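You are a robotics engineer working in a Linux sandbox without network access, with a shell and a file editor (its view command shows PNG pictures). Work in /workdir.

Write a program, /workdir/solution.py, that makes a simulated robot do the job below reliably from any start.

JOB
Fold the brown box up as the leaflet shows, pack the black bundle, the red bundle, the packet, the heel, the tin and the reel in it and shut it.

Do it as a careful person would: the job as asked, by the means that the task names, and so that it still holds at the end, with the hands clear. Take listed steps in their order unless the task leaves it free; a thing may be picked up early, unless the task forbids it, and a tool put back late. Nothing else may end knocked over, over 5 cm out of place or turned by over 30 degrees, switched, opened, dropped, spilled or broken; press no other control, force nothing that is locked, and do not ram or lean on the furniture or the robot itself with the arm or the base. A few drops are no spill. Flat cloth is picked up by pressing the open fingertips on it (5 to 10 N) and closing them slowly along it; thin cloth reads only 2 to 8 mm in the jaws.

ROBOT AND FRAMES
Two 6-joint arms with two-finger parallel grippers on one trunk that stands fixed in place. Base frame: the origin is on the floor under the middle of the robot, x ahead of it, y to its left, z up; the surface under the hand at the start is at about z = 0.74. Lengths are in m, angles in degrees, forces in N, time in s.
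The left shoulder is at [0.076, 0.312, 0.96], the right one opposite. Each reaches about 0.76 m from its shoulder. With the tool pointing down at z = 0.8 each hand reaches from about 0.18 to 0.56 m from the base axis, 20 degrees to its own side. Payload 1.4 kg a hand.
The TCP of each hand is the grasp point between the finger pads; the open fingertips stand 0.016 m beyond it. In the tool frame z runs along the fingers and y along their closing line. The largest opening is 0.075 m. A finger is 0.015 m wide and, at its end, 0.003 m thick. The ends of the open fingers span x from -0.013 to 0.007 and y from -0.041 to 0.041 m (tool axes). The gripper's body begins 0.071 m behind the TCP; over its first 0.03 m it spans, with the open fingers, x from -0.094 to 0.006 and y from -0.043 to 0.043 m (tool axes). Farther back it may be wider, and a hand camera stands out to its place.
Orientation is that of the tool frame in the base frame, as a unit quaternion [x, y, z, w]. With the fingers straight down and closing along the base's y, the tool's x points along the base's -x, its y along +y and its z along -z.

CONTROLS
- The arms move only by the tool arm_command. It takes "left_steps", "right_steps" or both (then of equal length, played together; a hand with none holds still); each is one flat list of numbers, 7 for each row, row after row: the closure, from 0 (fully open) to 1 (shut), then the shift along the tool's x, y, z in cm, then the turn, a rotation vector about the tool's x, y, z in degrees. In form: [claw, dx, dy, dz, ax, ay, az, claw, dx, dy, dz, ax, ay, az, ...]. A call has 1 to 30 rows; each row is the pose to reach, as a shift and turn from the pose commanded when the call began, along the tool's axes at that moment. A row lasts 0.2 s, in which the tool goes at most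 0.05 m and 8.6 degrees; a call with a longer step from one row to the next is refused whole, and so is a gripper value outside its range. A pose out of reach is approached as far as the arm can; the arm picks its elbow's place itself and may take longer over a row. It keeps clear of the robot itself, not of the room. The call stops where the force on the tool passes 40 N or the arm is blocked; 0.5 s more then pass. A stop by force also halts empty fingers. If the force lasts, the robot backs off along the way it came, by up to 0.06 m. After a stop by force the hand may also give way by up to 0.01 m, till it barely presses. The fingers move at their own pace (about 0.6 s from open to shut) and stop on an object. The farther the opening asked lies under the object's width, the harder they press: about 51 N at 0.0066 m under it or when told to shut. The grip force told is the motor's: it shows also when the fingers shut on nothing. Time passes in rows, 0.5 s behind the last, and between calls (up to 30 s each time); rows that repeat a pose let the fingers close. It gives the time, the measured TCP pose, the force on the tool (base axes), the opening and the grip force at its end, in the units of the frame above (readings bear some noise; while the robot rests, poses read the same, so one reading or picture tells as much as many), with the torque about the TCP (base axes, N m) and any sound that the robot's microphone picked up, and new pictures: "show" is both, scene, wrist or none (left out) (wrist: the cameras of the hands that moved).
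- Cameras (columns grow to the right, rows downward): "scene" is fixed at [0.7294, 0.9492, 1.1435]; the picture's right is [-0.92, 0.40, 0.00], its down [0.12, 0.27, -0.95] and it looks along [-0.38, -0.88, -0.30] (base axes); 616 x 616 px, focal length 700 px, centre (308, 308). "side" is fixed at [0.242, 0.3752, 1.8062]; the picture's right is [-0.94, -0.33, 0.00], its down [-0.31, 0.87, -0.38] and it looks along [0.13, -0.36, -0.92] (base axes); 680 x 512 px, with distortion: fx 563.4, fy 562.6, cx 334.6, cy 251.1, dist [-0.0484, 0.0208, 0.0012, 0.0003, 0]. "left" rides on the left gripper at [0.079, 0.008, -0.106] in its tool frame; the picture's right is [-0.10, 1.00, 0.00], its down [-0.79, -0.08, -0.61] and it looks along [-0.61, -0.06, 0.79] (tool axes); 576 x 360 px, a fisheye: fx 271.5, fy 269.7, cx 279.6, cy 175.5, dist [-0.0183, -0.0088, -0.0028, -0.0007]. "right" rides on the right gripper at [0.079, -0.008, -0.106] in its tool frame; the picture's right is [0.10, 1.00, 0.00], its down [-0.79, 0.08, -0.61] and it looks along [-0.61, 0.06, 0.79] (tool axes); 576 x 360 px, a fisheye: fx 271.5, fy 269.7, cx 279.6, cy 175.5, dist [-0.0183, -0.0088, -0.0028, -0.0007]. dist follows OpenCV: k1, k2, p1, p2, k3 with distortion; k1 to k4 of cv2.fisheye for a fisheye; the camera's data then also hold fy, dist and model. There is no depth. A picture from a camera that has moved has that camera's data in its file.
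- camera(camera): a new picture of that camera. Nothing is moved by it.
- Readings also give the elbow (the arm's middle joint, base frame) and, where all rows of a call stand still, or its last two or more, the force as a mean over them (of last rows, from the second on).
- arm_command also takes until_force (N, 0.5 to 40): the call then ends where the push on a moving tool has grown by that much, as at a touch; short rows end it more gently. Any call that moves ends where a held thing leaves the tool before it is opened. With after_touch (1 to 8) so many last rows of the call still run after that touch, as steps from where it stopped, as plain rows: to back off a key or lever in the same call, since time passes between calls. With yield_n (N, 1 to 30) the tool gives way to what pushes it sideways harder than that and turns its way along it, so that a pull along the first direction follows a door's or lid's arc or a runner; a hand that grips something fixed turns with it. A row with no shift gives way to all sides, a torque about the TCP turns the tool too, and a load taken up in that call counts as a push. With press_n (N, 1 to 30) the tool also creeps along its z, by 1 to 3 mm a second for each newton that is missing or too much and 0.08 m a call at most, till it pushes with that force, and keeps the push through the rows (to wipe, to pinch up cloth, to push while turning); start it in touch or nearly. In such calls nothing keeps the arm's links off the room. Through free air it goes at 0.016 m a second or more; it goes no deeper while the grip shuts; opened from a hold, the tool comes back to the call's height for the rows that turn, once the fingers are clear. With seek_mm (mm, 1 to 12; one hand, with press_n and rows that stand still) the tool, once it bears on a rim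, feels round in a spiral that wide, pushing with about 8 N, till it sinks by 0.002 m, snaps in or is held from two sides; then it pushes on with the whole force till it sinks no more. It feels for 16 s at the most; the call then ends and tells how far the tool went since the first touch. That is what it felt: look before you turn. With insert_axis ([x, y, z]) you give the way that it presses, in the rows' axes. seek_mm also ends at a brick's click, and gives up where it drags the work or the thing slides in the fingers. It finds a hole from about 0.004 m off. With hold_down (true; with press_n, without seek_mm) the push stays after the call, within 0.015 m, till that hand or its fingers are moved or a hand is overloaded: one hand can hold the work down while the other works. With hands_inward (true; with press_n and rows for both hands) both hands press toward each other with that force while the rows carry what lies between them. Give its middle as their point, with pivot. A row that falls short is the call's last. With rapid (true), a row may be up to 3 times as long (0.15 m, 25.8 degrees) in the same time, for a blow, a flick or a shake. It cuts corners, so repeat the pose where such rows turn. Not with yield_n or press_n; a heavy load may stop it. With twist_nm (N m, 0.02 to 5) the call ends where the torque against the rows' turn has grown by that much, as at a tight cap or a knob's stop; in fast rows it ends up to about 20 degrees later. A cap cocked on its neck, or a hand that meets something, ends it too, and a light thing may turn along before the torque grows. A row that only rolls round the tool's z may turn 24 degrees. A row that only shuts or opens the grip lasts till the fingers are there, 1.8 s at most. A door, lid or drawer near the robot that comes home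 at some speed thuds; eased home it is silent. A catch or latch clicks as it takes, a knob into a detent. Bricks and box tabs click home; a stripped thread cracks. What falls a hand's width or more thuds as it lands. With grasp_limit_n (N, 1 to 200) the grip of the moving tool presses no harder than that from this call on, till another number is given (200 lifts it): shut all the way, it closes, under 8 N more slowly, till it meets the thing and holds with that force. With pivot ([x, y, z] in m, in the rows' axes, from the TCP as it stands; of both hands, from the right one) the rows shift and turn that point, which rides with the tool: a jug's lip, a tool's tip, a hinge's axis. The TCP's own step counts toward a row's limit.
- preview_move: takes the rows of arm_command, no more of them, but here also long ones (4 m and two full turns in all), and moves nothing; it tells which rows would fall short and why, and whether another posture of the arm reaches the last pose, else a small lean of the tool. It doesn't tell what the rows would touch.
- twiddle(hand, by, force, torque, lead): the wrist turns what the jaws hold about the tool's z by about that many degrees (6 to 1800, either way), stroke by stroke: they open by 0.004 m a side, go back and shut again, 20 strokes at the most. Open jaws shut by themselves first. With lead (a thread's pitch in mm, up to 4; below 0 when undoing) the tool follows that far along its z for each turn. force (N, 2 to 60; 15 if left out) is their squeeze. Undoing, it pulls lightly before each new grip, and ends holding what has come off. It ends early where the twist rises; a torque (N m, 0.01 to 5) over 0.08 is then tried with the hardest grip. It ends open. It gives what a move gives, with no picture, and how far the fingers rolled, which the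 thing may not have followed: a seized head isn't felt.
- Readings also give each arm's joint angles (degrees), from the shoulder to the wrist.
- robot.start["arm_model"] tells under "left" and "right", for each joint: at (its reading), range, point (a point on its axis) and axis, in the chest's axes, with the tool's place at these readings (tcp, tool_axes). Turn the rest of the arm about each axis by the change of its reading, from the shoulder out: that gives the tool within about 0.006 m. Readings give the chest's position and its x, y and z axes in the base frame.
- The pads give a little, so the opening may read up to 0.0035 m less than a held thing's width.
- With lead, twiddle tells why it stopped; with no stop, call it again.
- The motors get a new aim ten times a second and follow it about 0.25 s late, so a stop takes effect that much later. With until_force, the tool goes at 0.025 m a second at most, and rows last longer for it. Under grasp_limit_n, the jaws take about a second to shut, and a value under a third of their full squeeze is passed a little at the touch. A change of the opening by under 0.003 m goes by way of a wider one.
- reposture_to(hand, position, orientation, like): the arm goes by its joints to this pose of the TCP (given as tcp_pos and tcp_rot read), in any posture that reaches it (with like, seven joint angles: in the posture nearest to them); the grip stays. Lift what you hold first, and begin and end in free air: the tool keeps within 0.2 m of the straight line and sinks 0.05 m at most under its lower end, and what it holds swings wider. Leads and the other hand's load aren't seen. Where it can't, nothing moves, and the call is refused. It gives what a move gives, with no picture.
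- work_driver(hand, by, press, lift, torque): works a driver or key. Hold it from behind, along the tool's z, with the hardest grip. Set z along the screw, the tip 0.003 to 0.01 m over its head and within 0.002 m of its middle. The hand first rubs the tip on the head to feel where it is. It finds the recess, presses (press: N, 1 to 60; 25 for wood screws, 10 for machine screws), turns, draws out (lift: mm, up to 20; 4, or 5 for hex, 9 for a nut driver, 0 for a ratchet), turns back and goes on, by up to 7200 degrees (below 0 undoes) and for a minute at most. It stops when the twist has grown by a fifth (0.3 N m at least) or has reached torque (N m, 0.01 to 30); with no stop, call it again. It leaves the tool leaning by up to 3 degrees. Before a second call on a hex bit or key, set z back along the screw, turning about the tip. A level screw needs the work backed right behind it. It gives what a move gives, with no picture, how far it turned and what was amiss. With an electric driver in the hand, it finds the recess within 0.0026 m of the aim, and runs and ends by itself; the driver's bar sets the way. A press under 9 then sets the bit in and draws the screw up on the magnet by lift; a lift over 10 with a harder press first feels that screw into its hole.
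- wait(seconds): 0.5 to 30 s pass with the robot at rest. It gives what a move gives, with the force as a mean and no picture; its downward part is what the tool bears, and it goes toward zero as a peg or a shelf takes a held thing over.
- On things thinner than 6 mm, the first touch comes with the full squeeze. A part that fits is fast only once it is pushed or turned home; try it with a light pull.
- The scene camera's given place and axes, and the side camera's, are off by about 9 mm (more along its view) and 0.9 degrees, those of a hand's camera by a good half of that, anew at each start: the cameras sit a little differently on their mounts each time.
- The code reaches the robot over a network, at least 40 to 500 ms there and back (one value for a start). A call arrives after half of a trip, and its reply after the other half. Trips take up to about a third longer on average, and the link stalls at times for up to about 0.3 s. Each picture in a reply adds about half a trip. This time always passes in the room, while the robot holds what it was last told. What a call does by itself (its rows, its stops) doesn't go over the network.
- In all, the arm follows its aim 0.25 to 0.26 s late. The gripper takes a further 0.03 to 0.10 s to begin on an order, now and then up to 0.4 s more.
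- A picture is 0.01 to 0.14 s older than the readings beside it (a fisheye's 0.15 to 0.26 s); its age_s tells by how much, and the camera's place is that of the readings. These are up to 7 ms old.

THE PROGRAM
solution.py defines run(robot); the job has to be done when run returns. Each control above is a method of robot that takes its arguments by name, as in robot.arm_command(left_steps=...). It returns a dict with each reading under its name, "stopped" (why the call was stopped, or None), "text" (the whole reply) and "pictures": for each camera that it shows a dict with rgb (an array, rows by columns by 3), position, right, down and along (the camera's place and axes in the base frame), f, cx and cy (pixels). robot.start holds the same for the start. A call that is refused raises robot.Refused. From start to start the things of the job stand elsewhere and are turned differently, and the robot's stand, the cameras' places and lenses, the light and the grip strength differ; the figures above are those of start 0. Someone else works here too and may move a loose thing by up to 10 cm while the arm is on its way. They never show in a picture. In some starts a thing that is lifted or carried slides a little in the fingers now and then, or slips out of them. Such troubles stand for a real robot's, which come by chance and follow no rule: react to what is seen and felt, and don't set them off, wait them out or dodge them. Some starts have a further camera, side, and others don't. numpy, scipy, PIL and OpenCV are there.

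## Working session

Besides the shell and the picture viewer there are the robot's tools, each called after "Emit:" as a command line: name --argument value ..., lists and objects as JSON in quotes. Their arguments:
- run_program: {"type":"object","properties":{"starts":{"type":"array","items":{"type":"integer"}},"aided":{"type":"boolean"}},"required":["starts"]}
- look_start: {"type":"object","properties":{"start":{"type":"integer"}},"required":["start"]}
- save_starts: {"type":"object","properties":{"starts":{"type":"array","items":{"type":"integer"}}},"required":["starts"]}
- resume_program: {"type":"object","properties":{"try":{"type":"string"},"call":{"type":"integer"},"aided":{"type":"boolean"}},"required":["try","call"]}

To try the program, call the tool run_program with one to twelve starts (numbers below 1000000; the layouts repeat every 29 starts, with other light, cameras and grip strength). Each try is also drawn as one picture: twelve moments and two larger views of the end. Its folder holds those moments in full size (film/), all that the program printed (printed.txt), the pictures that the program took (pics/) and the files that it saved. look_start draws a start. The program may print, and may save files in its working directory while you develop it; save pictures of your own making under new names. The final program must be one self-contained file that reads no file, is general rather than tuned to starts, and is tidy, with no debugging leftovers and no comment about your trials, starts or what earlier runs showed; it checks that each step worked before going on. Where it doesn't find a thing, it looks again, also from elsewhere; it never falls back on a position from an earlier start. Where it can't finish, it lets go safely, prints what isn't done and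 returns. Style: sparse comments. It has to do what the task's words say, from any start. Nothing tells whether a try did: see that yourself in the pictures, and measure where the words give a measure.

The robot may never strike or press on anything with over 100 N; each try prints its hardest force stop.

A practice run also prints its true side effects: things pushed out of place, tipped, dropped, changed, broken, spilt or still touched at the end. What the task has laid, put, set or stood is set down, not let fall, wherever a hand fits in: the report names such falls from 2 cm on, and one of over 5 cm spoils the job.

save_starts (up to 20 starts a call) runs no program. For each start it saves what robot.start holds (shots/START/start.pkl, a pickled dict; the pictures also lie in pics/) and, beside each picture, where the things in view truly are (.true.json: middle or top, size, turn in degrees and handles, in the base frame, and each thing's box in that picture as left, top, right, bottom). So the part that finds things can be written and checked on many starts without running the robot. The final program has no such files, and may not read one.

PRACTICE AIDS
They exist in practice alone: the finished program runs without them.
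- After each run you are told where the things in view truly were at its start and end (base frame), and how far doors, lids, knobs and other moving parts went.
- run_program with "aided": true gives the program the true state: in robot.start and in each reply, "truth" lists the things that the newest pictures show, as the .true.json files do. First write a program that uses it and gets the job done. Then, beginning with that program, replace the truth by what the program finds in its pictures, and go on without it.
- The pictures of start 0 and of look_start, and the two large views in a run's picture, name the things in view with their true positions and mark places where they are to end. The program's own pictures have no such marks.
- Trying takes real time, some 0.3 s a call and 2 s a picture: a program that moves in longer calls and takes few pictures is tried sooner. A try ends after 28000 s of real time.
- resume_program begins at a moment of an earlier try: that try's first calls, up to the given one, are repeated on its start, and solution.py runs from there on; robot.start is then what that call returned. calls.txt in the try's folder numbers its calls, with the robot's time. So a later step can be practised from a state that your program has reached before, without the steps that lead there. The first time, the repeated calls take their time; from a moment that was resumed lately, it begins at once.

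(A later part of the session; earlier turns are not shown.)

```bash
cd /workdir && cat src/e_track.py src/d_box.py
```

```text
# ---- seeing the box

def edge_pieces():
    """Short pieces of all cut edges and creases: panel, middle, half length along the edge, whether a crease."""
    def on_crease(name, p):
        _, at, axis, _ = PANELS[name]
        return np.linalg.norm(np.cross(p - [*at, MID], axis)) < 0.5

    out = []
    for i, (name, (parent, _, _, outline)) in enumerate(PANELS.items()):
        corners = np.c_[outline, np.full(len(outline), MID)]
        for a, b in zip(corners, np.roll(corners, -1, 0)):
            count = int(np.linalg.norm(b - a) / 15 + 0.4)
            for p in (a + (b - a) * (k + 0.5) / count for k in range(count)):
                if not any(PANELS[child][0] == name and on_crease(child, p) for child in HINGES):
                    tab = p[0] < -181 and 45 < abs(p[1]) < 75
                    out.append((i, p - 2.9 * tab * X, (b - a) / count / 2, bool(parent) and on_crease(name, p)))
    return map(np.array, zip(*out))


def hangs_on(panel, hinge):
    return panel is not None and (panel == hinge or hangs_on(PANELS[panel][0], hinge))


PIECE_PANEL, PIECE_AT, PIECE_HALF, PIECE_CREASE = edge_pieces()
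PIECE_PARENT = np.array([list(PANELS).index(panel[0] or "bottom") for panel in PANELS.values()])[PIECE_PANEL]
CARRIES = np.array([[hangs_on(panel, hinge) for hinge in HINGES] for panel in PANELS])
OFFSETS = np.arange(-12, 12.01, 0.5)


class Shape:
    """The box's panels and edges in the room."""

    def __init__(self, box, angles):
        self.frames = np.array([box @ F for F in frames(angles).values()])
        R, p = self.frames[PIECE_PANEL, :3, :3], self.frames[PIECE_PANEL, :3, 3]
        self.at, self.half = (R @ PIECE_AT[..., None])[..., 0] + p, (R @ PIECE_HALF[..., None])[..., 0]
        self.normal, self.parent_normal = R[..., 2], self.frames[PIECE_PARENT, :3, 2]
        self.pivots = np.array([apply(F, [*PANELS[n][1], MID]) for n, F in zip(HINGES, self.frames[1:])])
        self.axes = np.array([F[:3, :3] @ PANELS[n][2] for n, F in zip(HINGES, self.frames[1:])])

    def hit(self, eye, P):
        """How far from the eye the rays through these points first meet a panel."""
        rays, first = unit(P - eye), np.full(P.shape[:-1], np.inf)
        for F, (_, _, _, outline) in zip(self.frames, PANELS.values()):
            origin, along = apply(inv(F), eye), rays @ F[:3, :3]
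            far = (MID - origin[2]) / (along[..., 2] + 1e-9)
            met = (far > 0) & (depth_in(outline, origin + along * far[..., None]) > -0.5)
            first = np.where(met, np.minimum(first, far), first)
        return first

    def surface(self, step=22):
        grid = np.stack(np.meshgrid(np.arange(-176, 320, step), np.arange(-143, 150, step), MID), -1).reshape(-1, 3)
        return np.concatenate([apply(F, grid[depth_in(panel[3], grid) > 3])
                               for F, panel in zip(self.frames, PANELS.values())])


class Edges:
    """The pieces of edge that a camera should see: outline against the room, or a line between card and card."""

    def __init__(self, picture, camera, shape, among=True):
        eye = camera[:3, 3]
        view = shape.at - eye
        across = unit(np.cross(view, shape.half))
        beside = np.stack([0 * across, 4.5 * across, -4.5 * across])
        hit = shape.hit(eye, shape.at + beside)
        plus, minus = np.isfinite(hit[1:])
        px = picture.project(shape.at, camera)
        keep = among & (hit[0] > np.linalg.norm(view, axis=1) - 2.5) & (plus | minus) & picture.inside(px)
        keep &= np.linalg.norm(np.cross(unit(view), unit(shape.half)), axis=1) > 0.15
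        self.picture, self.index, self.outline = picture, np.flatnonzero(keep), (plus != minus)[keep]
        outward = np.cross(shape.normal, shape.half)
        across = (across * np.where(np.where(plus == minus, (across * outward).sum(1) < 0, plus), -1, 1)[:, None])[keep]
        view, normal, parent, crease = view[keep], shape.normal[keep], shape.parent_normal[keep], PIECE_CREASE[keep]
        thick = MID * np.where(crease, 1, np.abs((normal * across).sum(1)))
        self.broadside = ramp(np.abs((normal * unit(view)).sum(1)), 0.05, 0.3)
        facing, parent_facing = (-np.sign((n * view).sum(1, keepdims=True)) for n in (normal, parent))
        cut_shows = ~crease & ((outward[keep] * view).sum(1) < 0)
        corner = np.where(crease[:, None], 1.2 * unit(normal + parent) * np.where(facing == parent_facing, facing, -1),
                          normal * facing * ~cut_shows[:, None])
        self.at = shape.at[keep] + np.where(self.outline[:, None], across * thick[:, None], MID * corner)
        thick = np.where(self.outline, 0, np.where(crease, 1.2, thick * cut_shows))
        self.px = picture.project(self.at[:, None] + shape.half[keep, None] * np.linspace(-0.7, 0.7, 4)[:, None], camera)
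        along = unit(self.px[:, -1] - self.px[:, 0])
        normal = np.c_[along[:, 1], -along[:, 0]]
        moved = picture.project(self.at[:, None] + np.r_[np.eye(3) * 0.1, np.zeros((1, 3))], camera)
        slope = ((moved[:, :3] - moved[:, 3:]) * normal[:, None]).sum(-1) / 0.1
        self.scale = np.abs((slope * across).sum(1))
        sign = np.sign((slope * across).sum(1))[:, None]
        self.normal, self.slope, self.width = normal * sign, slope * sign, thick * self.scale

    def profile(self, image, offsets):
        px = self.px[:, :, None] + self.normal[:, None, None] * offsets[:, None, :, None]
        return sample(image, px).mean(1)

    def score(self, offsets):
        """From 0 to 1, how much each piece looks like its edge when shifted across by these pixels."""
        picture = self.picture
        span = np.maximum(self.width + 1.1, offsets[:, 1] - offsets[:, 0])[:, None]
        inner, outer = (self.profile(picture.card, offsets + s * (span + 1.5)) for s in (-1, 1))
        near, far = (self.profile(picture.card, offsets + s * span) for s in (-1, 1))
        a, b, c = (self.profile(picture.light, offsets + s * span) for s in (-1, 0, 1))
        outline = np.clip(near - far, 0, 1) * ramp(inner, 0.3, 0.7) * ramp(outer, 0.7, 0.3)
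        contrast = np.abs(a - c) + 2 * np.maximum(np.minimum(a, c) - b, 0)
        line = contrast / (contrast + 0.15) * ramp(np.where(a > c, inner, outer), 0.3, 0.7)
        line *= np.where(PIECE_CREASE[self.index, None], 1, ramp(inner, 0.4, 0.8))
        return np.where(self.outline[:, None], outline, line) * (self.profile(picture.free, offsets) > 0.9)


class Sighting:
    """Fits the box's pose, its fold angles and a small error of each camera's pose to pictures."""

    def __init__(self, pictures, box, angles, box_sigma, angle_sigma, camera_sigma):
        self.pictures, self.start = pictures, (box, np.array([angles[n] for n in HINGES]))
        self.sigma = np.r_[box_sigma, [angle_sigma[n] for n in HINGES], np.tile(camera_sigma, len(pictures))]
        self.set(np.zeros(len(self.sigma)))

    def set(self, x):
        self.x = x
        self.box = self.start[0] @ nudge(x[:6])
        self.angles = dict(zip(HINGES, self.start[1] + x[6:20]))
        self.cameras = [pose(p.tip) @ nudge(e) @ pose(-p.tip) @ p.T for p, e in zip(self.pictures, x[20:].reshape(-1, 6))]
        self.shape = Shape(self.box, self.angles)

    def edges(self, among=True):
        return [Edges(p, camera, self.shape, among) for p, camera in zip(self.pictures, self.cameras)]

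    def jacobian(self, i, edges):
        g, P, R = edges.slope, edges.at, self.start[0][:3, :3]
        J = np.zeros((len(g), len(self.x)))
        J[:, :6] = np.c_[g @ R, np.radians(np.cross(P - self.box[:3, 3], g)) @ R]
        swing = np.cross(self.shape.axes, P[:, None] - self.shape.pivots)
        J[:, 6:20] = np.radians((swing * g[:, None]).sum(-1)) * CARRIES[PIECE_PANEL[edges.index]]
        J[:, 20 + 6 * i:26 + 6 * i] = -np.c_[g, np.radians(np.cross(P - self.pictures[i].tip, g))]
        return J

    def refine(self, rounds=12, spread=None):
        """Matches edges within a window that narrows as the fit gets surer."""
        prior = np.diag(1 / self.sigma ** 2)
        window = np.diag(self.sigma ** 2) if spread is None else spread
        for _ in range(rounds):
            H, b, matched, expected = prior.copy(), -prior @ self.x, 0, 0
            for i, edges in enumerate(self.edges()):
                if not len(edges.index):
                    continue
                J = self.jacobian(i, edges)
                noise = np.where(edges.outline, 0.35 + 0.3 * edges.scale, 0.5 + 0.9 * edges.scale)
                doubt = np.sqrt(np.minimum(((J @ window) * J).sum(1), 900) + noise ** 2)
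                offsets = OFFSETS * np.maximum(doubt / 4.5, 0.4)[:, None]
                near = np.exp(-0.5 * (offsets / doubt[:, None]) ** 2)
                weight = edges.score(offsets) ** 3 * near + 1e-9
                total = weight.sum(1)
                shift = (weight * offsets).sum(1) / total
                spreading = (weight * (offsets - shift[:, None]) ** 2).sum(1) / total
                sure = weight.max(1) / (weight.max(1) + np.where(edges.outline, 0.03, 0.02))
                w = sure / (noise ** 2 + 0.5 * spreading + 0.15 * doubt ** 2) * np.clip(1 - spreading / doubt ** 2, 0.1, 1)
                H += J.T @ (J * w[:, None])
                b += J.T @ (w * shift)
                clear = edges.outline & (sample(edges.picture.free, edges.px).min(1) > 0.9)
                matched, expected = matched + (sure[clear] > 0.6).sum(), expected + clear.sum()
            self.covariance = np.linalg.inv(H)
            self.set(self.x + self.covariance @ b)
            window = 0.4 * window + 0.6 * self.covariance
        self.matched, self.share = matched, matched / max(expected, 1)
        self.doubt = dict(zip(HINGES, np.sqrt(np.diag(self.covariance))[6:20]))
        return self

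    def scan(self, hinge, values):
        """Jumps to the angle at which the hinge's panels match best, if the fit has settled at another."""
        k, scores = HINGES.index(hinge), []
        among = CARRIES[PIECE_PANEL, k] & ~(PIECE_CREASE & (PIECE_PANEL == k + 1))
        for value in values:
            shape, total = Shape(self.box, {**self.angles, hinge: value}), 0
            for edges in (Edges(p, camera, shape, among) for p, camera in zip(self.pictures, self.cameras)):
                if len(edges.index):
                    score = edges.score(np.outer(0.5 + edges.scale, [-1, 0, 1])).max(1)
                    total += (score - 0.35) @ (edges.broadside * (sample(edges.picture.free, edges.px).min(1) > 0.9))
            scores.append(total - 0.6 * np.log1p(((value - self.start[1][k]) / self.sigma[6 + k]) ** 2))
        best = values[np.argmax(scores)]
        if abs(best - self.angles[hinge]) > 4:
            self.start[1][k], self.x[6 + k] = best, 0
            self.set(self.x)
            self.refine(5, self.covariance + np.diag(np.eye(len(self.x))[6 + k] * 9))


def search_box(pictures, box, angles, reach, turn):
    """The place on the table near `box` at which most of the box's surface falls on card in the pictures."""
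    points = Shape(pose(0 * Z, rot(Z, -heading(box[:3, 0])) @ box[:3, :3]), angles).surface()
    votes = [cv2.blur(np.where(p.light > np.log(60), 2 * p.card - 1, p.card) * p.free, (5, 5)) for p in pictures]
    random = np.random.default_rng(0)
    middle, spread = np.array([*box[:2, 3], heading(box[:3, 0])]), np.array([reach, reach, turn], float) / 2
    for count in (900, 300, 300, 200, 200, 200):
        tries = middle + spread * random.normal(size=(count, 3))
        P = np.array([apply(pose([x, y, box[2, 3]], rot(Z, yaw)), points) for x, y, yaw in tries])
        score = sum(sample(vote, p.project(P)).sum(1) for p, vote in zip(pictures, votes))
        best = tries[np.argsort(-score)[:12]]
        middle, spread = best.mean(0), 1.3 * best.std(0) + 0.1 * spread
    return pose([*middle[:2], box[2, 3]], rot(Z, middle[2] - heading(box[:3, 0])) @ box[:3, :3])


def calibrate(hands, sightings, box):
    """Fits the arms' errors and the blank's place to the camera poses measured against the blank."""
    n = len(Arm.SIGMA)
    views = [(s.pictures[0], inv(s.box) @ s.cameras[0] @ inv(hands[s.pictures[0].hand].mount),
              np.linalg.inv(np.linalg.cholesky(3 * s.covariance[20:, 20:] + np.diag(np.repeat([1.2, 0.4], 3) ** 2))))
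             for s in sightings]

    def place(x):
        return box @ pose([x[-3], x[-2], 0], rot(Z, x[-1]))

    def residual(x):
        for i, hand in enumerate(hands.values()):
            hand.arm.set_error(x[i * n:(i + 1) * n])
        out, B = [], place(x)
        for picture, seen, weight in views:
            T, S = hands[picture.hand].arm.real(picture.q, picture.way), B @ seen
            turn = np.degrees(cv2.Rodrigues(T[:3, :3] @ S[:3, :3].T)[0].ravel())
            out.append(weight @ np.r_[apply(T, TIP) - apply(S, TIP), turn])
        return np.concatenate(out)

    x = np.zeros(2 * n + 3)
    for scale in (10, 3, 1.5, 1.5):
        x = robust_step(residual, x, np.r_[Arm.SIGMA, Arm.SIGMA, 30, 30, 5], scale)
    return place(x), np.abs(residual(x)).reshape(-1, 6).max(1)


# ---- the box as hinged panels: parent, a point of the crease, its axis, outline on the flat blank

def mirrored(half):
    return half + [(x, -y) for x, y in half[::-1]]


PANELS = {
    "bottom": (None, None, None, mirrored([(-79, 106.5), (79, 106.5)])),
    "front": ("bottom", (-79, 0), Y, mirrored([(-128.2, 107), (-79, 107)])),
    "top": ("front", (-128.2, 0), Y, mirrored([(-134.8, 103), (-128.2, 103)])),
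    "inner": ("top", (-134.8, 0), Y, mirrored([(-181.4, 100.4), (-134.8, 103)])),
    "back": ("bottom", (79, 0), -Y, mirrored([(79, 106.5), (128.3, 106.5)])),
    "lid": ("back", (128.3, 0), -Y, mirrored([(128.3, 102.1), (277, 102.1)])),
    "flap": ("lid", (277, 0), -Y, mirrored([(277, 97.8), (318.7, 85.3)])),
}
for _hand, _s in SIDE.items():
    for _part, _parent, _at, _axis, _outline in (
            ("side", "bottom", (0, 106.5), _s * X, [(-76, 106.5), (-76, 155.7), (76, 155.7), (76, 106.5)]),
            ("front ear", _hand + " side", (-75.7, 0), Y,
             [(-134.7, 109.3), (-134.7, 144), (-114, 153.7), (-76, 153.7), (-76, 109.3)]),
            ("back ear", _hand + " side", (75.7, 0), -Y,
             [(76, 109.7), (76, 153.8), (112, 153.8), (131.9, 144), (131.9, 109.7)]),
            ("wing", "lid", (0, 102.1), _s * X,
             [(134, 102.1), (142, 117), (158, 131.4), (181, 143.5), (255.5, 143.5), (270, 102.1)])):
        PANELS[f"{_hand} {_part}"] = (_parent, (_at[0], _s * _at[1]), _axis, [(x, _s * y) for x, y in _outline][::_s])
HINGES = list(PANELS)[1:]
MID = 1.5                                               # half the card's thickness


def frames(angles):
    """For each panel, the motion from its place on the flat blank to its place at these fold angles."""
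    out = {"bottom": np.eye(4)}
    for name in HINGES:
        parent, at, axis, _ = PANELS[name]
        out[name] = out[parent] @ about(np.array([*at, MID]), axis, angles.get(name, 0.0))
    return out


def depth_in(outline, P):
    """How far points lie inside a convex, clockwise outline."""
    O = np.array(outline, float)
    E = unit(np.roll(O, -1, 0) - O)
    return (E[:, 1] * (P[..., None, 0] - O[:, 0]) - E[:, 0] * (P[..., None, 1] - O[:, 1])).min(-1)


def finger_points():
    """The skin of the shut fingers in the tool frame."""
    out = []
    for z in np.arange(15.0, -60, -1.5):
        flare = np.interp(-z, [-15, -9.5, 2, 22, 43, 55, 60], [-3, -8, -17, -30, -50, -75, -94])
        half = np.interp(-z, [-15, -12, 0, 12, 20, 50, 70], [2.7, 3.1, 5.3, 7.4, 10.5, 23, 25])
        out += [(x, s * half * np.interp(x, [-94, 7], [0.5, 1]), z) for x in np.linspace(7, flare, 8) for s in (1, -1)]
    return np.array(out)


FINGERS = finger_points()
```

```bash
cd /workdir && cat t/off.py t/x4.py t/x5.py t/dbg.py t/ed.py mk.sh last.sh t/g.sh
```

```text
OFFLINE=1
import pickle,json,glob,sys
exec(''.join(open(f).read() for f in sorted(glob.glob('/workdir/src/*.py')))+open('/workdir/t/dbg.py').read())
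from PIL import Image
from scipy.spatial import cKDTree
def start(s): return pickle.load(open(f'/workdir/shots/{s}/start.pkl','rb'))
ST=start(10);HH={h:Hand(h,ST) for h in HANDS}
def things(s):
    d={}
    for f in glob.glob(f'/workdir/shots/{s}/pics/*.true.json'):
        for t in json.load(open(f))['things']: d[t['name']]=t
    return d
def shots(run):
    d=glob.glob(f'/workdir/runs/{run}')[0];out=[]
    SS=pickle.load(open(d+'/shots.pkl','rb'));F=sorted((f for f in glob.glob(d+'/pics/*.png') if f.endswith(('left.png','right.png'))),key=lambda f:int(f.split('/')[-1].split('_')[0]))
    for s,f in zip(SS,F[-len(SS):]):
        assert s['hand'] in f.split('/')[-1]
        p=Picture(dict(s['data'],rgb=np.array(Image.open(f).convert('RGB'))))
        p.told=p.T;p.__dict__.update({k:v for k,v in s.items() if k not in('told','data')});p.tcp=s['told'];out.append(p)
    return out
def _grid(lo,hi,d=6):
    return np.stack(np.meshgrid(*[np.linspace(a,b,max(2,int((b-a)/d)+1)) for a,b in zip(lo,hi)]),-1).reshape(-1,3)
def _cyl(a,b,r,d=8):
    u=unit(b-a);v=unit(np.cross(u,[.3,.5,.8]));w=np.cross(u,v);t=np.linspace(0,1,int(np.linalg.norm(b-a)/d)+2);ph=np.linspace(0,2*np.pi,int(6.3*r/d)+4)
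    return (a+t[:,None,None]*(b-a)+r*(np.cos(ph)[:,None]*v+np.sin(ph)[:,None]*w)).reshape(-1,3)
_F=[]
for z in np.r_[15,12,np.arange(9,-70,-4)]:
    xl=np.interp(-z,[-15,-9.5,2,22,43,55,60,70],[-3,-8,-17,-30,-50,-75,-94,-94]);t=np.interp(-z,[-15,-12,0,12,20,50,70],[2,3.1,5.3,7.4,10.5,23,25])
    for x in np.linspace(7,xl,max(2,int((7-xl)/4))): _F+=[(x,0,z),(x,t*np.interp(x,[-94,7],[.5,1]),z)]
_F=np.array(_F)
def cloud(h,T,gap,q=None):
    arm=HH[h].arm;q,room=arm.solve(T,q);_,P,A=arm.chain(q)
    F=_F+[0,gap/2,0];F=np.r_[F,F*[1,-1,1]]
    C={'tip':F[F[:,2]>-10],'finger':F[F[:,2]<=-10],'body':np.r_[_grid([-94,-43,-95],[6,43,-71],8),_cyl(np.array([-44,0,-95.]),np.array([-44,0,-205.]),31)],
       'cam':np.r_[_grid([78,-20,-138],[108,20,-104]),_cyl(np.array([-14,0,-131.]),np.array([80,0,-127.]),5)]}
    C={k:apply(T,v) for k,v in C.items()}
    c=apply(T,[-44,0,-172.]);out=A[4]*np.sign(A[4]@(P[4]-c))
    C['wrist']=np.r_[_cyl(c+out*35,c+out*100,36),_cyl(P[3]-A[3]*35,P[3]+A[3]*35,35),_cyl(P[3],P[2],30,14)]
    return C,q,room
def panel_dist(P,B,angles):
    out={}
    for n,F in frames(angles).items():
        v=apply(inv(B@F),P)-[0,0,MID];O=np.array(PANELS[n][3],float);E=np.roll(O,-1,0)-O
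        t=np.clip(((v[:,None,:2]-O)*E).sum(-1)/(E*E).sum(-1),0,1);d=np.linalg.norm(v[:,None,:2]-O-t[...,None]*E,axis=-1).min(1)
        out[n]=np.hypot(np.where(depth_in(O,v)>0,0,d),v[:,2]).min()-MID
    return out
def check(tag,B,angles,near=12,**hands):
    cl={};s=tag
    for h,(T,gap) in hands.items():
        C,q,room=cloud(h,T,gap);cl[h]=np.concatenate(list(C.values()));s+=f' | {h[0].upper()} room {room:.0f}'+(f' q{q.round()}' if room<8 else '')
        for k,P in C.items():
            d=np.linalg.norm(np.maximum(np.abs(P-[40,0,830])-[120,420,30],0),axis=1).min()
            if d<near+8: s+=f' {k}-PLATE {d:.0f}'
            if k!='tip' and P[:,2].min()-740<near: s+=f' {k}-table {P[:,2].min()-740:.0f}'
            for n,d in panel_dist(P,B,angles).items():
                if d<(near if k!='tip' else 3): s+=f' {k}-{SHORT(n)} {d:.0f}'
    if len(cl)==2: s+=f" | apart {cKDTree(cl['left']).query(cl['right'])[0].min():.0f}"
    print(s);return cl
def overlay(pic,C,angles,k=2,col=(255,0,0),im=None):
    im=cv2.resize(pic.rgb,None,fx=k,fy=k,interpolation=cv2.INTER_CUBIC) if im is None else im
    for n,F in frames(angles).items():
        O=np.array(PANELS[n][3],float);O=np.concatenate([np.linspace(a,b,12) for a,b in zip(O,np.roll(O,-1,0))])
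        u=(pic.project(apply(F,np.c_[O,O[:,0]*0+MID]),C)+.5)*k-.5;cv2.polylines(im,[np.int32(u*16)],True,col,1,cv2.LINE_AA,4)
    return im
def sheet(T,cols,name='/tmp/a.png',k=1):
    T=T+[T[0]*0]*(-len(T)%cols)
    cv2.imwrite(name,cv2.resize(np.vstack([np.hstack(T[i:i+cols]) for i in range(0,len(T),cols)])[...,::-1],None,fx=k,fy=k,interpolation=cv2.INTER_AREA))
def old_shots(run):
    S=pickle.load(open(glob.glob(f'/workdir/runs/{run}*/shots.pkl')[0],'rb'));out=[];A=dict.fromkeys(HINGES,0.);B=None
    for i,s in enumerate(S):
        near=[t for u in S if abs(u['call']-s['call'])<=3 and all(apart(u['hands'][h][0],s['hands'][h][0])[0]<1 for h in HANDS) for t in u['truth']]
        known=set()
        for t in near:
            if 'now' in t: A[KEY(t['name'])]=t['now'];known.add(KEY(t['name']))
            if t['name']=='brown box': b=t;B=pose(np.array(b['centre'])*1000,rot(Z,b['yaw']+90)@rot(Y,-b['tilt']*(b['tilt']>3)))@pose(-1.2*Z);known.add('box')
        if s['C'] is not None:
            p=Picture(s['pic']);p.T=s['C'];p.hand=s['cam'];p.A=dict(A);p.B=B;p.known=known;p.call=s['call'];p.truth={t['name']:t for t in s['truth']};p.gap=s['hands'][p.hand][1];p.tool=s['hands'][p.hand][0];out.append(p)
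    return out
def white_of(P):
    c=np.concatenate([np.log(cv2.blur(p.rgb,(3,3))[:230:2,40:-40:2].reshape(-1,3)+3.) for p in P]);t=c[:,::2]-c[:,1:2];t=t[c[:,1]>np.log(60)]
    m=CARD.copy()
    for r in (.16,.1,.06,.04,.04): m=np.median(t[np.linalg.norm(t-m,axis=1)<r],0)
    return m-CARD
def draw_fit(F,i=0,k=2):
    p=F.pictures[i];im=cv2.resize(p.rgb,None,fx=k,fy=k,interpolation=cv2.INTER_CUBIC);im[cv2.resize(p.free,None,fx=k,fy=k)<.5]//=2
    e=F.edges()[i]
    if len(e.index):
        sc=e.score(np.tile([-.7,0,.7],(len(e.index),1))).max(1)
        for px,o,s in zip(e.px,e.outline,sc):
            u=np.int32(((px+.5)*k-.5)*16);cv2.line(im,tuple(map(int,u[0])),tuple(map(int,u[-1])),((0,200,0) if o else (0,80,255)) if s>.35 else ((255,0,0) if o else (255,0,255)),1,cv2.LINE_AA,4)
    return im
def cal_shots(s):
    B,c=pickle.load(open('/workdir/t/cal073.pkl','rb'))[s];P=shots(f'073_start{s}');st=start(s);H={h:Hand(h,st) for h in HANDS}
    for h in HANDS: H[h].mount=c[h][0];H[h].arm.set_error(c[h][1])
    for p in P:
        T=H[p.hand].arm.real(p.q,p.way);p.T=T@c[p.hand][0];p.tip=apply(T,TIP);p.develop(c[p.hand][2],c[p.hand][0])
    return B,P
YAW0={'black bundle':90,'red bundle':90,'packet':0,'heel':90,'tin':0,'reel':0}
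_SC={}
def relook(run,call,**over):
    P=_SC.get(run) or _SC.setdefault(run,shots(run));n0=[p for p in P if p.call==call][0].look[0];Q=[p for p in P if getattr(p,'look',[None])[0]==n0]
    for p in Q:
        m,e,w=p.cal[p.hand];p.tip=apply(p.T@inv(m),TIP);p.develop(w,m)
    j=Worker.__new__(Worker);j.box,j.angles,j.doubt=Q[0].look[1][0],dict(Q[0].look[1][1]),dict(Q[0].look[1][2]);it={p.hand:p for p in Q};j.picture=it.get
    s=_look(j,*it,**{**Q[0].look[2],**over});tr={}
    for p in Q: tr.update(p.truth)
    s.true={KEY(n):t['now'] for n,t in tr.items() if 'now' in t};s.prior=Q[0].look[1];s.j=j;return s
import sys
trace(Packer,'slide_blank','drag','pick','set_down',keys=())
trace(Folder,'pinch_ear','push_over',keys=('side','ear'))
trace(Folder,'take_wall','raise_front','roll_front','latch_front',keys=('front','top','inner','back','side'))
trace(Folder,'back_up','take_edge','carry','take_front',keys=('back','lid','wing','flap'))
trace(Job,'lower_lid','bend_flap','tuck_flap','press_lid',keys=('back wall','lid','flap'))
def _T(*n): return ' '.join(f"{SHORT(k)}={tru(k).get('now',np.nan):.0f}" for k in n)
_go=Worker.go
def _go2(s,h,*st,**k):
    _go(s,h,*st,**k);f=sys._getframe(1)
    if f.f_code.co_name=='roll_front' and 'aim' in f.f_locals:
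        H=s.hands[h];print('     roll aim',int(f.f_locals['aim']),'F %.1f'%f.f_locals['force'],s.where(h,TIP+Y*H.gap/2)[::2],_T('front','top','inner','left side','left front ear','right front ear'))
Worker.go=_go2
_at=Worker.attempt
def _at2(s,h,*st,**k):
    r=_at(s,h,*st,**k)
    if sys._getframe(1).f_code.co_name=='latch_front': print('     latch',s.where(h)[::2],'gap %.1f'%s.hands[h].gap,'grip',D['reply'].get(h+'_grasp_force'),'F %.0f'%s.hands[h].push[2],_T('front','top','inner'))
    return r
Worker.attempt=_at2
_fo=Job.follow
def _fo2(s,**l):
    _fo(s,**l);b=tru('brown box');print('     fol',' '.join(f"{h[0]} {s.load[h]:.1f} {s.where(h).round().astype(int)}{(MIRROR[h]*apply(inv(s.frame(h))@l[h][0],TIP))[::2].round().astype(int)}" for h in l),_T('back','lid','flap'),b and np.round(np.array(b['centre'][:2])*1000))
Job.follow=_fo2
_pk=Packer.pack
_gl=Packer.glance
def _gl2(s,h,n):
    r=_gl(s,h,n);D['seen']=r and apply(inv(s.box),s.places[n][:3,3]).round();return r
Packer.glance=_gl2
def _pk2(s,n):
    _pk(s,n);t=tru(n);B=true_box({u['name']:u for u in D['reply'].get('truth',[])})
    print('  packed',n,'in_box',n not in s.loose,'seen',D['seen'],'true',t and B is not None and (apply(inv(B),np.array(t['centre'])*1000).round(),t['tilt']))
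Packer.pack=_pk2
_rec=Packer.recover
def _rec2(s):
    e=sys.exc_info()[1]
    if e is not None:
        import traceback;print('  RECOVER',D['calls'],str(e)[:90],[f.name for f in traceback.extract_tb(e.__traceback__) if f.name not in('wrapped','_go2')][-6:]);D['rec']=D.get('rec',0)+1
        if D['rec']>MAXREC: raise RuntimeError('too many')
    _rec(s)
Packer.recover=_rec2
MAXREC=9
def stages(j,first='a'):
    try:
        if first<='a':
            j.prepare();print('home',j.home[:2,3],'middle',j.middle,'edge %.0f'%j.edge,{n:T is not None and apply(inv(j.home),T[:3,3])[:2].round().tolist() for n,T in j.places.items()});save(j,'a')
        if first<='b': j.fold();save(j,'h')
        if first<='h': j.fill();save(j,'p')
        j.close();j.rig.call('camera',camera='scene');print('END ok',_T('back','lid','flap'))
    except Exception as e: oops(e)
    finish()
_sd=Packer.set_down
def run(robot): stages(Job(robot))
MODE=None
def provoke(robot,modes):
    global MODE
    for s,m in modes.items():
        st=pickle.load(open(f'/workdir/shots/{s}/start.pkl','rb'))
        if np.allclose(st['left_tcp_pos']+st['right_tcp_pos'],robot.start['left_tcp_pos']+robot.start['right_tcp_pos'],atol=6e-4): MODE=m
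    print('mode',MODE)
ONCE={}
def once(k):
    ONCE[k]=ONCE.get(k,0)+1;return ONCE[k]==1
_lf=Folder.latch_front
def _lf2(s,h):
    if MODE=='rolled' and once('l'): raise Failed('provoked')
    _lf(s,h)
Folder.latch_front=_lf2
_g3=Worker.go
def _go3(s,h,*st,**k):
    f=sys._getframe(1)
    if MODE=='half' and f.f_code.co_name=='roll_front' and f.f_locals.get('aim',0)>118 and once('h'): raise Failed('provoked')
    _go(s,h,*st,**k)
    if f.f_code.co_name=='roll_front':
        H=s.hands[h];print('     roll aim',int(f.f_locals.get('aim',-1)),'F %.1f'%f.f_locals.get('force',0),s.where(h,TIP+Y*H.gap/2)[::2],_T('front','top','inner','left side','left front ear','right front ear'))
    if MODE in('drop','drop2') and f.f_code.co_name=='travel' and sys._getframe(2).f_code.co_name=='set_down' and s.walled():
        n=sys._getframe(2).f_locals['name']
        if n in {'drop':('black bundle','heel','reel'),'drop2':('red bundle','packet','tin')}[MODE] and once(n):
            H=s.hands[h];d={'black bundle':(-45,25),'heel':(10,30),'reel':(-30,-30),'red bundle':(-35,-10),'packet':(0,28),'tin':(-20,20)}[n]
            _go(s,h,Step(pose(s.box[:3,:3]@[*d,0])@H.goal,pace=10),Step(None,70,rows=3),Step(None,0,rows=5));print('  DROPPED',n,D['calls'])
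Worker.go=_go3
def run(robot):
    provoke(robot,{3:'rolled',5:'half',8:'drop',9:'drop2'});stages(Job(robot))

import pickle, time as _time
_print = print
def print(*a):
    line = ' '.join(map(str, a))
    if 'OFFLINE' in globals() or line.startswith(('OOPS', 'calls', 'END')): _print(line)
    if 'OFFLINE' not in globals(): open('log.txt', 'a').write(line + '\n')
np.set_printoptions(precision=1, suppress=True, linewidth=190)
SHORT = lambda n: n.replace('brown box ', '').replace('right ', 'R').replace('left ', 'L').replace('front ', 'f').replace('back ', 'b').replace('lid ', 'l').replace(' ', '')
KEY = lambda n: (lambda k: {'front wall': 'front', 'wall top': 'top', 'inner wall': 'inner', 'back wall': 'back', 'lid flap': 'flap'}.get(k, k))(n.replace('brown box ', '').replace('lid wing', 'wing'))
D = dict(calls=0, reply={}, shots=[], t0=_time.time(), pics=0)
_call = Rig.call
def _call2(self, control, **a):
    r = _call(self, control, **a); D['calls'] += 1; D['reply'] = r
    if control != 'camera': open('replies.txt', 'a').write(f"#{D['calls']} {control} " + ' | '.join(l for l in r['text'].split('\n') if not l.startswith(('chest', 'left_elbow', 'right_elbow', 'truth')) and 'torque' not in l and '_rot' not in l)[:1200] + '\n')
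    if control == 'reposture_to': print('   RESYNC', D['calls'], a['hand'])
    if control == 'wait':
        if r['stopped']: print('   WAITSTOP', r['stopped'])
        status('   waited', ('side', 'ear') if not self.clicks else ('wing', 'lid', 'back wall', 'flap'))
    for l in r['text'].split('\n'):
        if 'heard' in l: print('   SOUND', D['calls'], l[:120])
    return r
Rig.call = _call2
_picture = Rig.picture
def _picture2(self, name):
    p = _picture(self, name); r = D['reply']; D['pics'] += 1
    p.call = D['calls']; p.truth = {t['name']: t for t in r.get('truth', [])}
    D['shots'].append(dict(call=D['calls'], hand=name, T=p.T, q=p.q, way=p.way, gap=p.gap, truth=p.truth, told=self.hands[name].told, data={k: v for k, v in r['pictures'][name].items() if k != 'rgb'}, hands={h: (H.T, H.gap) for h, H in self.hands.items()}))
    return p
Rig.picture = _picture2
_send = Rig.send
def _send2(self, rows, *a):
    r = _send(self, rows, *a); short = [l for l in r['text'].split('\n') if 'out of reach' in l]
    if r['stopped'] or short: print('   STOP', D['calls'], list(rows[0]), str(r['stopped'] or short[0][58:])[:80], *[(self.hands[n].tip - [0, 0, TABLE]).round() for n in rows[0]]); return r
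    for n in rows[0]:
        H = self.hands[n]; d = apart(H.sent, H.told)
        if np.linalg.norm(H.push) < 0.5 and (d[0] > 24 or d[1] > 7) and len(rows) < 30: print('   OFF', D['calls'], n, '%.0f mm %.1f deg' % d, H.q, H.force)
    return r
Rig.send = _send2
def finish():
    pickle.dump(D['shots'], open('shots.pkl', 'wb'))
    print('calls', D['calls'], 'pics', D['pics'], 'real %.0f' % (_time.time() - D['t0']), 'cpu %.0f' % _time.process_time(), 'start', _time.strftime('%H:%M:%S', _time.gmtime(D['t0'])))
def true_box(tr):
    b = tr.get('brown box')
    if not b: return None
    R = rot(Z, b['yaw'] + 90)
    if b['tilt'] > 2: return pose(np.array(b['centre']) * 1000, R @ rot(Y, -b['tilt'])) @ pose(-1.2 * Z)
    return on_table(b['centre'][0] * 1000, b['centre'][1] * 1000, b['yaw'] + 90)
TR = {}
def status(tag='', keys=None):
    tr = {t['name']: t for t in D['reply'].get('truth', [])}; b = tr.get('brown box')
    print(f"#{D['calls']}", tag, b and f"({b['centre'][0]*1000:.0f},{b['centre'][1]*1000:.0f}) y{b['yaw']+90:.0f} t{b['tilt']}", ' '.join(f"{SHORT(KEY(n))}={t['now']:.0f}" for n, t in tr.items() if 'now' in t and abs(t['now']) > 2.5 and (keys is None or any(k in KEY(n) for k in keys))))
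_look = Worker.look
def _look2(self, *a, **k):
    import sys
    n0 = len(D['shots']); prior = (self.box, dict(self.angles), dict(self.doubt))
    s = _look(self, *a, **k); tr = {}
    for p in s.pictures: tr.update(p.truth)
    for sh in D['shots'][n0:]: sh.update(look=(n0, prior, k), by=sys._getframe(1).f_code.co_name, cal={h: (H.mount, H.arm.error, self.white[h]) for h, H in self.hands.items()})
    B = true_box(tr); e = ''
    if B is not None:
        D.setdefault('M', self.box @ inv(B)); E = inv(D['M'] @ B) @ self.box
        e = f"box err {E[:3,3].round().astype(int).tolist()} {heading(E[:3,0]):.0f}"
    A = {KEY(n): t['now'] for n, t in tr.items() if 'now' in t}
    print(f"#{D['calls']} look {sys._getframe(1).f_code.co_name} {''.join(p.hand[0] for p in s.pictures)} n{s.matched} s{s.share:.2f} {e}", ' '.join(f"{SHORT(n)}={A[n]:.0f}({self.angles[n]-A[n]:+.0f}{'?'*int(s.doubt[n]>4)})" for n in HINGES if n in A and (abs(self.angles[n] - A[n]) > 4 or prior[2][n] > 6)))
    return s
Worker.look = _look2
def trace(cls, *names, keys=None):
    for n in names:
        def wrapped(self, *a, _f=getattr(cls, n), _n=n, **k):
            try: r = _f(self, *a, **k)
            except Failed as e: status(f'!! {_n} {e}'); raise
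            status(f"{_n} {' '.join(str(x) for x in a if isinstance(x, str))} g{self.hands['left'].gap:.1f}/{self.hands['right'].gap:.1f}", keys); return r
        setattr(cls, n, wrapped)
def save(j, name):
    r = j.rig.robot; j.rig.robot = None; pickle.dump(({k: v for k, v in vars(j).items() if k not in ('rig', 'hands')}, j.rig.clicks, {h: ({k: v for k, v in vars(H).items() if k != 'arm'}, vars(H.arm)) for h, H in j.hands.items()}, D.get('M')), open(name + '.pkl', 'wb')); j.rig.robot = r
    print('== saved', name, 'at call', D['calls'], 't', D['reply'].get('time_s'))
def restore(cls, robot, path):
    import glob
    a, clicks, hands, D['M'] = pickle.load(open(glob.glob(f'/workdir/runs/{path}.pkl')[0], 'rb'))
    j = cls.__new__(cls); vars(j).update(a); j.rig = Rig.__new__(Rig); j.rig.robot, j.rig.clicks, j.rig.still = robot, clicks, False; j.hands = j.rig.hands = {}
    for h, (u, v) in hands.items():
        H = Hand.__new__(Hand); vars(H).update(u); H.arm = Arm.__new__(Arm); vars(H.arm).update(v); j.hands[h] = H; q = H.q; H.read(robot.start)
        if np.abs(q - H.q).max() > 2: print('restore mismatch', h, H.q - q)
    return j
def oops(e):
    import traceback
    print('OOPS', repr(e)[:200], [f'{f.name}:{f.lineno}' for f in traceback.extract_tb(e.__traceback__) if f.name != 'wrapped'][-6:])
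def snap(j, *cams):
    for c in cams: j.rig.call('camera', camera=c)
def tru(n): return next((t for t in D['reply'].get('truth', []) if KEY(t['name']) == n), {})
def see(j, *names):
    got = {}
    for c in ('side', 'scene', 'left', 'right'):
        if all(n in got for n in names): break
        try: j.rig.call('camera', camera=c)
        except Exception: continue
        got.update({KEY(t['name']): t.get('now') for t in D['reply'].get('truth', [])})
    return [got.get(n) for n in names]
def watch_push(every=4):
    po = Worker.push_over
    def po2(s, hand, panel, spot, *a, **k):
        go = Worker.go; par = PANELS[panel][0]
        def go2(s, h, *st, **k):
            for i in range(0, len(st), every):
                go(s, h, *st[i:i + every], **k); e, w = see(s, panel, par); H = s.hands[h]
                F = frames({**s.angles, panel: e or 0, par: w or 0})[panel]; L = apply(inv(s.frame(h) @ F), H.tip) * MIRROR[h]
                print('     ', SHORT(panel), e, 'wall', w, 'tip on blank', L, 'lag', s.frame(h)[:3, :3].T @ (H.tip - apply(H.goal, TIP)), 'F %.1f' % np.linalg.norm(H.push))
        Worker.go = go2
        try: po(s, hand, panel, spot, *a, **k)
        finally: Worker.go = go
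    Worker.push_over = po2
def sub(path, a, b, n=1):
    path='/workdir/'+path;s=open(path).read(); assert s.count(a)>=1,(path,a); open(path,'w').write(s.replace(a,b) if n==0 else s.replace(a,b,n))
def cut(path, a, b, new):
    path='/workdir/'+path;s=open(path).read(); i=s.index(a); j=s.index(b,i) if b else len(s); open(path,'w').write(s[:i]+new+s[j:])
G,H,I,J='src/g_moves.py','src/h_fold.py','src/i_pack.py','src/j_job.py'
#!/bin/bash
cd /workdir; cat src/*.py t/dbg.py "$@" > solution.py; python3 -c "import ast;ast.parse(open('/workdir/solution.py').read())"
#!/bin/bash
cd /workdir; date +%H:%M; n=$(ls runs | tail -1 | cut -c1-3)
for d in runs/${n}_*${2}; do echo "== $d"; grep -vE "${3:-zzzz}" $d/log.txt | sed 's/np.float64//g; s/\(\.[0-9]\)[0-9]\{6,\}/\1/g' | tail -${1:-60} | cut -c1-190; done
g () 
{ 
    grep -E "^#($2) " runs/$1/replies.txt | python3 -c "
import sys,re
for l in sys.stdin:
    g=lambda k:(re.search(k+r': ([^|]*)',l) or [0,''])[1].strip()
    h='$3'
    print(l.split()[0],g('time_s'),g(h+'_tcp_pos'),g(h+'_force'),'gap',g(h+'_finger_gap'),g(h+'_grasp_force'),(re.search('(stopped[^|]{0,170}|heard[^|]*)',l) or [''])[0])
"
}
```

```bash
cd /workdir && for s in 9 7 19 1 13 40 51 8; do echo "== $s"; awk '/saved p/{f=1} f' runs/089_start$s/log.txt | grep -v "     fol" | cut -c1-170 | tail -22; done
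```

```text
== 9
== saved p at call 683 t None
#685 look shut lr n161 s0.95 box err [-4, 3, 0] 0 top=82(+5) inner=98(+5) Lbear=92(+15) Rfear=90(-5)
#689 look aim lr n71 s0.85 box err [0, 1, 0] 0 top=82(+5) inner=98(+5) Rfear=90(-5)
#708 lower_lid  g0.1/0.0 (399,-13) y22 t0 flap=74 lid=66
#710 look aim lr n67 s0.91 box err [3, 2, 0] 0 top=82(+5) lid=66(-1) Lbear=93(+10)
#713 look aim lr n66 s0.96 box err [2, 1, 0] 0 top=82(+5) inner=98(+5) Lbear=93(+10)
#716 look aim lr n70 s0.92 box err [2, 1, 0] 0 top=82(+5) inner=98(+5) Lbear=93(+9)
#719 look aim lr n69 s0.93 box err [3, 1, 0] 0 top=82(+5) inner=98(+5) Lbear=93(+9)
#727 look aim lr n68 s0.93 box err [0, -1, 0] -0 top=82(+4) inner=98(+5) Lfear=90(-5) Lbear=93(+9)
#727 bend_flap  g0.1/0.0 (399,-14) y22 t0 flap=110 lid=62
#741 tuck_flap  g0.1/0.0 (399,-13) y22 t0 lid=58 flap=83
#745 look shut lr n91 s0.66 box err [1, 0, 0] 1 top=82(+5) flap=83(+7) Rfear=90(-7)
#752    waited (399,-13) y22 t0 Rwing=91
#754    waited (399,-13) y22 t0 Rwing=91 flap=83 lid=51
#754 press_lid  g74.4/0.0 (399,-13) y22 t0 flap=83 lid=51
#757 look ensure lr n115 s0.69 box err [0, 0, 0] 1 top=82(+5) flap=83(+8) Lbear=89(+13) Rfear=90(-7)
END ok back=nan lid=nan flap=83
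calls 758 pics 262 real 1512 cpu 172 start 05:27:18
== 7
== saved p at call 674 t None
#676 look shut lr n157 s0.99 box err [-1, 3, 0] -0 Rside=90(+4) Rfear=90(-4)
#680 look aim lr n71 s0.91 box err [0, 2, 0] -1 Lfear=90(-6) Rfear=90(-4)
#699 lower_lid  g0.0/0.0 (390,-15) y22 t0 flap=76 lid=65
#701 look aim lr n65 s0.88 box err [1, 2, 0] -1 lid=65(-1)
#704 look aim lr n63 s0.93 box err [1, 0, 0] -1 
#707 look aim lr n63 s0.95 box err [1, 0, 0] -1 Lfear=90(-6)
#715 look aim lr n62 s0.90 box err [1, -1, 0] -1 Lfear=90(-6) Lbear=97(-10)
#715 bend_flap  g0.0/0.0 (390,-15) y22 t0 flap=107 lid=71
#729 tuck_flap  g0.0/0.0 (391,-15) y22 t0 flap=86
#733 look shut lr n140 s0.99 box err [0, 0, 0] -1 Rfear=90(-5) Rwing=91(-6)
#740    waited (391,-15) y22 t0 flap=85 Rwing=91 lid=95
#742    waited (391,-15) y22 t0 lid=95 flap=85 Rwing=91
#742 press_lid  g74.6/0.0 (391,-15) y22 t0 lid=95 flap=85
#745 look ensure lr n145 s0.99 box err [1, 0, 0] -1 Rfear=90(-5) Rwing=91(-12)
END ok back=nan lid=nan flap=nan
calls 746 pics 235 real 1467 cpu 152 start 05:27:21
== 19
== saved p at call 576 t None
#578 look shut lr n164 s0.98 box err [-1, 1, 0] 1 top=81(+6) inner=98(+4) Rfear=90(-7)
#582 look aim lr n78 s0.90 box err [0, 1, 0] 0 top=81(+6) inner=98(+4) Lfear=90(-6) Rfear=90(-7)
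#601 lower_lid  g0.1/0.0 (386,-20) y21 t0 flap=74 lid=63
#603 look aim lr n74 s0.93 box err [2, 2, 0] 0 top=81(+6) lid=63(-1) Lbear=96(-8)
#606 look aim lr n67 s0.91 box err [0, 1, 0] 1 top=81(+6) Lside=89(-5) Lbear=96(-10)
#609 look aim lr n70 s0.93 box err [2, 1, 0] 1 top=81(+6) inner=98(+5) Lfear=90(-8) Lbear=96(-11)
#617 look aim lr n77 s0.94 box err [-1, -1, 0] -0 front=90(-5) top=81(+6) flap=109(-17) Lfear=90(-5) Lbear=96(-10)
#617 bend_flap  g0.1/0.0 (386,-20) y21 t0 flap=109 lid=66
#631 tuck_flap  g0.1/0.0 (386,-20) y21 t0 flap=89 lid=90
#635 look shut lr n137 s0.97 box err [1, 0, 0] 0 top=81(+6) Lbear=89(-4) Rfear=90(-7)
#642    waited (387,-20) y21 t0 flap=85 Rwing=90 lid=95
#644    waited (387,-20) y21 t0 lid=95 flap=85 Rwing=90
#644 press_lid  g75.0/0.0 (387,-20) y21 t0 lid=95 flap=85
#647 look ensure lr n144 s0.98 box err [1, 0, 0] 1 top=81(+6) Lbear=89(-5) Rfear=90(-6)
END ok back=nan lid=nan flap=85
calls 648 pics 207 real 1365 cpu 151 start 05:26:53
== 1
== saved p at call 597 t None
#599 look shut lr n144 s0.96 box err [-2, 2, 0] -0 Lbear=98(+11) Rfear=90(-6)
#603 look aim lr n76 s0.97 box err [0, 1, 0] -0 Lfear=90(-6) Rfear=90(-6)
#622 lower_lid  g0.0/0.0 (389,-17) y23 t0 flap=73 lid=63
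#624 look aim lr n69 s0.95 box err [2, 0, 0] -1 lid=63(-1) Lbear=98(+6)
#627 look aim lr n64 s0.90 box err [0, -1, 0] -0 Lbear=98(+6)
#630 look aim lr n67 s0.94 box err [2, -1, 0] -0 Lside=89(-4) Lbear=98(+6)
#638 look aim lr n67 s0.94 box err [1, -2, 0] -1 Lfear=90(-7) Lbear=98(+6)
#638 bend_flap  g0.0/0.0 (389,-17) y23 t0 flap=102 lid=73
#652 tuck_flap  g0.0/0.0 (391,-17) y22 t0 flap=90 lid=89
#656 look shut lr n130 s0.97 box err [0, 1, 0] 0 Lbear=89(+14) Rfear=90(-7)
#663    waited (391,-17) y22 t0 flap=85 Rwing=90 lid=95
#665    waited (391,-17) y22 t0 lid=95 flap=85 Rwing=90
#665 press_lid  g74.6/0.0 (391,-17) y22 t0 lid=95 flap=85
#668 look ensure lr n139 s0.97 box err [1, 1, 0] 1 Lbear=90(+14) Rfear=90(-6)
END ok back=nan lid=nan flap=85
calls 669 pics 219 real 1396 cpu 152 start 05:27:24
== 13
== saved p at call 574 t None
#576 look shut lr n153 s0.96 box err [-2, 1, 0] -0 top=82(+5) Lfear=90(+8) Lbear=93(+12) Rfear=90(+5)
#580 look aim lr n83 s0.98 box err [-1, 1, 0] -0 top=82(+5) inner=97(+6) Lfear=90(+8) Rfear=90(+5)
#599 lower_lid  g0.0/0.1 (391,0) y22 t0 flap=74 lid=64
#601 look aim lr n67 s0.91 box err [3, 2, 0] -0 top=82(+5) lid=64(-1) Lbear=93(+8)
#604 look aim lr n65 s0.92 box err [1, 1, 0] 0 top=82(+5) inner=97(+6) Lbear=93(+7)
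#607 look aim lr n64 s0.89 box err [2, 1, 0] -1 top=82(+5) Lside=89(-4) Lfear=90(+4) Lbear=93(+7)
#615 look aim lr n69 s0.92 box err [-1, 0, 0] -1 top=82(+4) inner=97(+5) Lfear=90(+6) Lbear=93(+7)
#615 bend_flap  g0.0/0.1 (392,-1) y22 t0 flap=112 lid=60
#629 tuck_flap  g0.0/0.1 (392,0) y22 t0 flap=88 lid=91
#633 look shut lr n142 s0.98 box err [1, -1, 0] -0 top=82(+5) Lfear=90(+6) Lbear=89(+11) Rfear=90(+5)
#640    waited (392,0) y22 t0 flap=85 Rwing=90 lid=95
#642    waited (392,0) y22 t0 lid=95 flap=85 Rwing=90
#642 press_lid  g75.2/0.0 (392,0) y22 t0 lid=95 flap=85
#645 look ensure lr n135 s0.98 box err [1, -1, 0] 0 top=82(+5) Lfear=90(+6) Lbear=89(+10) Rfear=90(+6)
END ok back=nan lid=nan flap=nan
calls 646 pics 211 real 1370 cpu 148 start 05:27:43
== 40
== saved p at call 814 t None
#816 look shut lr n156 s0.99 box err [-1, 0, 0] 0 Lbear=96(+12) Rfear=90(-7)
#820 look aim lr n75 s0.96 box err [1, -1, 0] 0 Lfear=90(-6) Rfear=90(-7)
#839 lower_lid  g0.2/0.0 (394,-20) y21 t0 flap=76 lid=65
#841 look aim lr n67 s0.92 box err [2, 0, 0] 0 lid=65(-1) Lbear=96(+8)
#844 look aim lr n66 s0.93 box err [2, -2, 0] 0 Lside=89(-4) Lbear=96(+8)
#847 look aim lr n68 s0.96 box err [3, -2, 0] -0 Lbear=96(+8)
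#850 look aim lr n64 s0.88 box err [2, -3, 0] -0 Lside=89(-5) Lbear=96(+8)
#858 look aim lr n67 s0.91 box err [0, -3, 0] -1 Lfear=90(-5) Lbear=96(+7)
#858 bend_flap  g0.2/0.0 (394,-21) y21 t0 flap=108 lid=64
#872 tuck_flap  g0.2/0.0 (394,-21) y21 t0 flap=88 lid=91
#876 look shut lr n134 s0.99 box err [2, -1, 0] -0 Lbear=90(+13) Rfear=90(-7)
#883    waited (394,-21) y21 t0 flap=85 Rwing=91 lid=95
#885    waited (394,-20) y21 t0 lid=95 flap=85 Rwing=91
#885 press_lid  g75.0/0.0 (394,-20) y21 t0 lid=95 flap=85
#888 look ensure lr n139 s0.99 box err [2, -2, 0] 0 Lbear=90(+13) Rfear=90(-6)
END ok back=nan lid=nan flap=nan
calls 889 pics 310 real 1643 cpu 184 start 05:27:47
== 51
== saved p at call 573 t None
#575 look shut lr n156 s0.99 box err [-1, 1, 0] 0 top=81(+6) inner=98(+4) Lbear=95(-5) Rfear=90(-6)
#579 look aim lr n77 s0.95 box err [-1, 1, 0] 0 top=81(+6) inner=98(+5) Lfear=90(+7) Rfear=90(-6)
#598 lower_lid  g0.0/0.2 (390,-22) y22 t0 flap=74 lid=62
#600 look aim lr n75 s0.96 box err [0, 1, 0] -0 top=81(+6) lid=62(-1) Lfear=90(+7)
#603 look aim lr n61 s0.91 box err [0, -1, 0] -0 top=81(+6) inner=98(+4)
#606 look aim lr n63 s0.94 box err [1, 0, 0] -0 top=81(+6) inner=98(+5) Lbear=95(-7)
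#614 look aim lr n62 s0.95 box err [0, -1, 0] -0 top=81(+6) inner=98(+5) Lfear=90(+6) Lbear=95(-9)
#614 bend_flap  g0.0/0.2 (390,-22) y22 t0 flap=105 lid=66
#628 tuck_flap  g0.0/0.2 (390,-22) y22 t0 flap=89 lid=90
#632 look shut lr n136 s0.97 box err [1, 0, 0] -0 top=81(+6) Rfear=90(-6)
#639    waited (391,-22) y22 t0 flap=85 Rwing=91 lid=95
#641    waited (391,-22) y22 t0 lid=95 flap=85 Rwing=91
#641 press_lid  g75.0/0.0 (391,-22) y22 t0 lid=95 flap=85
#644 look ensure lr n136 s0.97 box err [1, 0, 0] 0 top=81(+6) Lbear=89(-5) Rfear=90(-6)
END ok back=nan lid=nan flap=nan
calls 645 pics 207 real 1340 cpu 149 start 05:27:24
== 8
```

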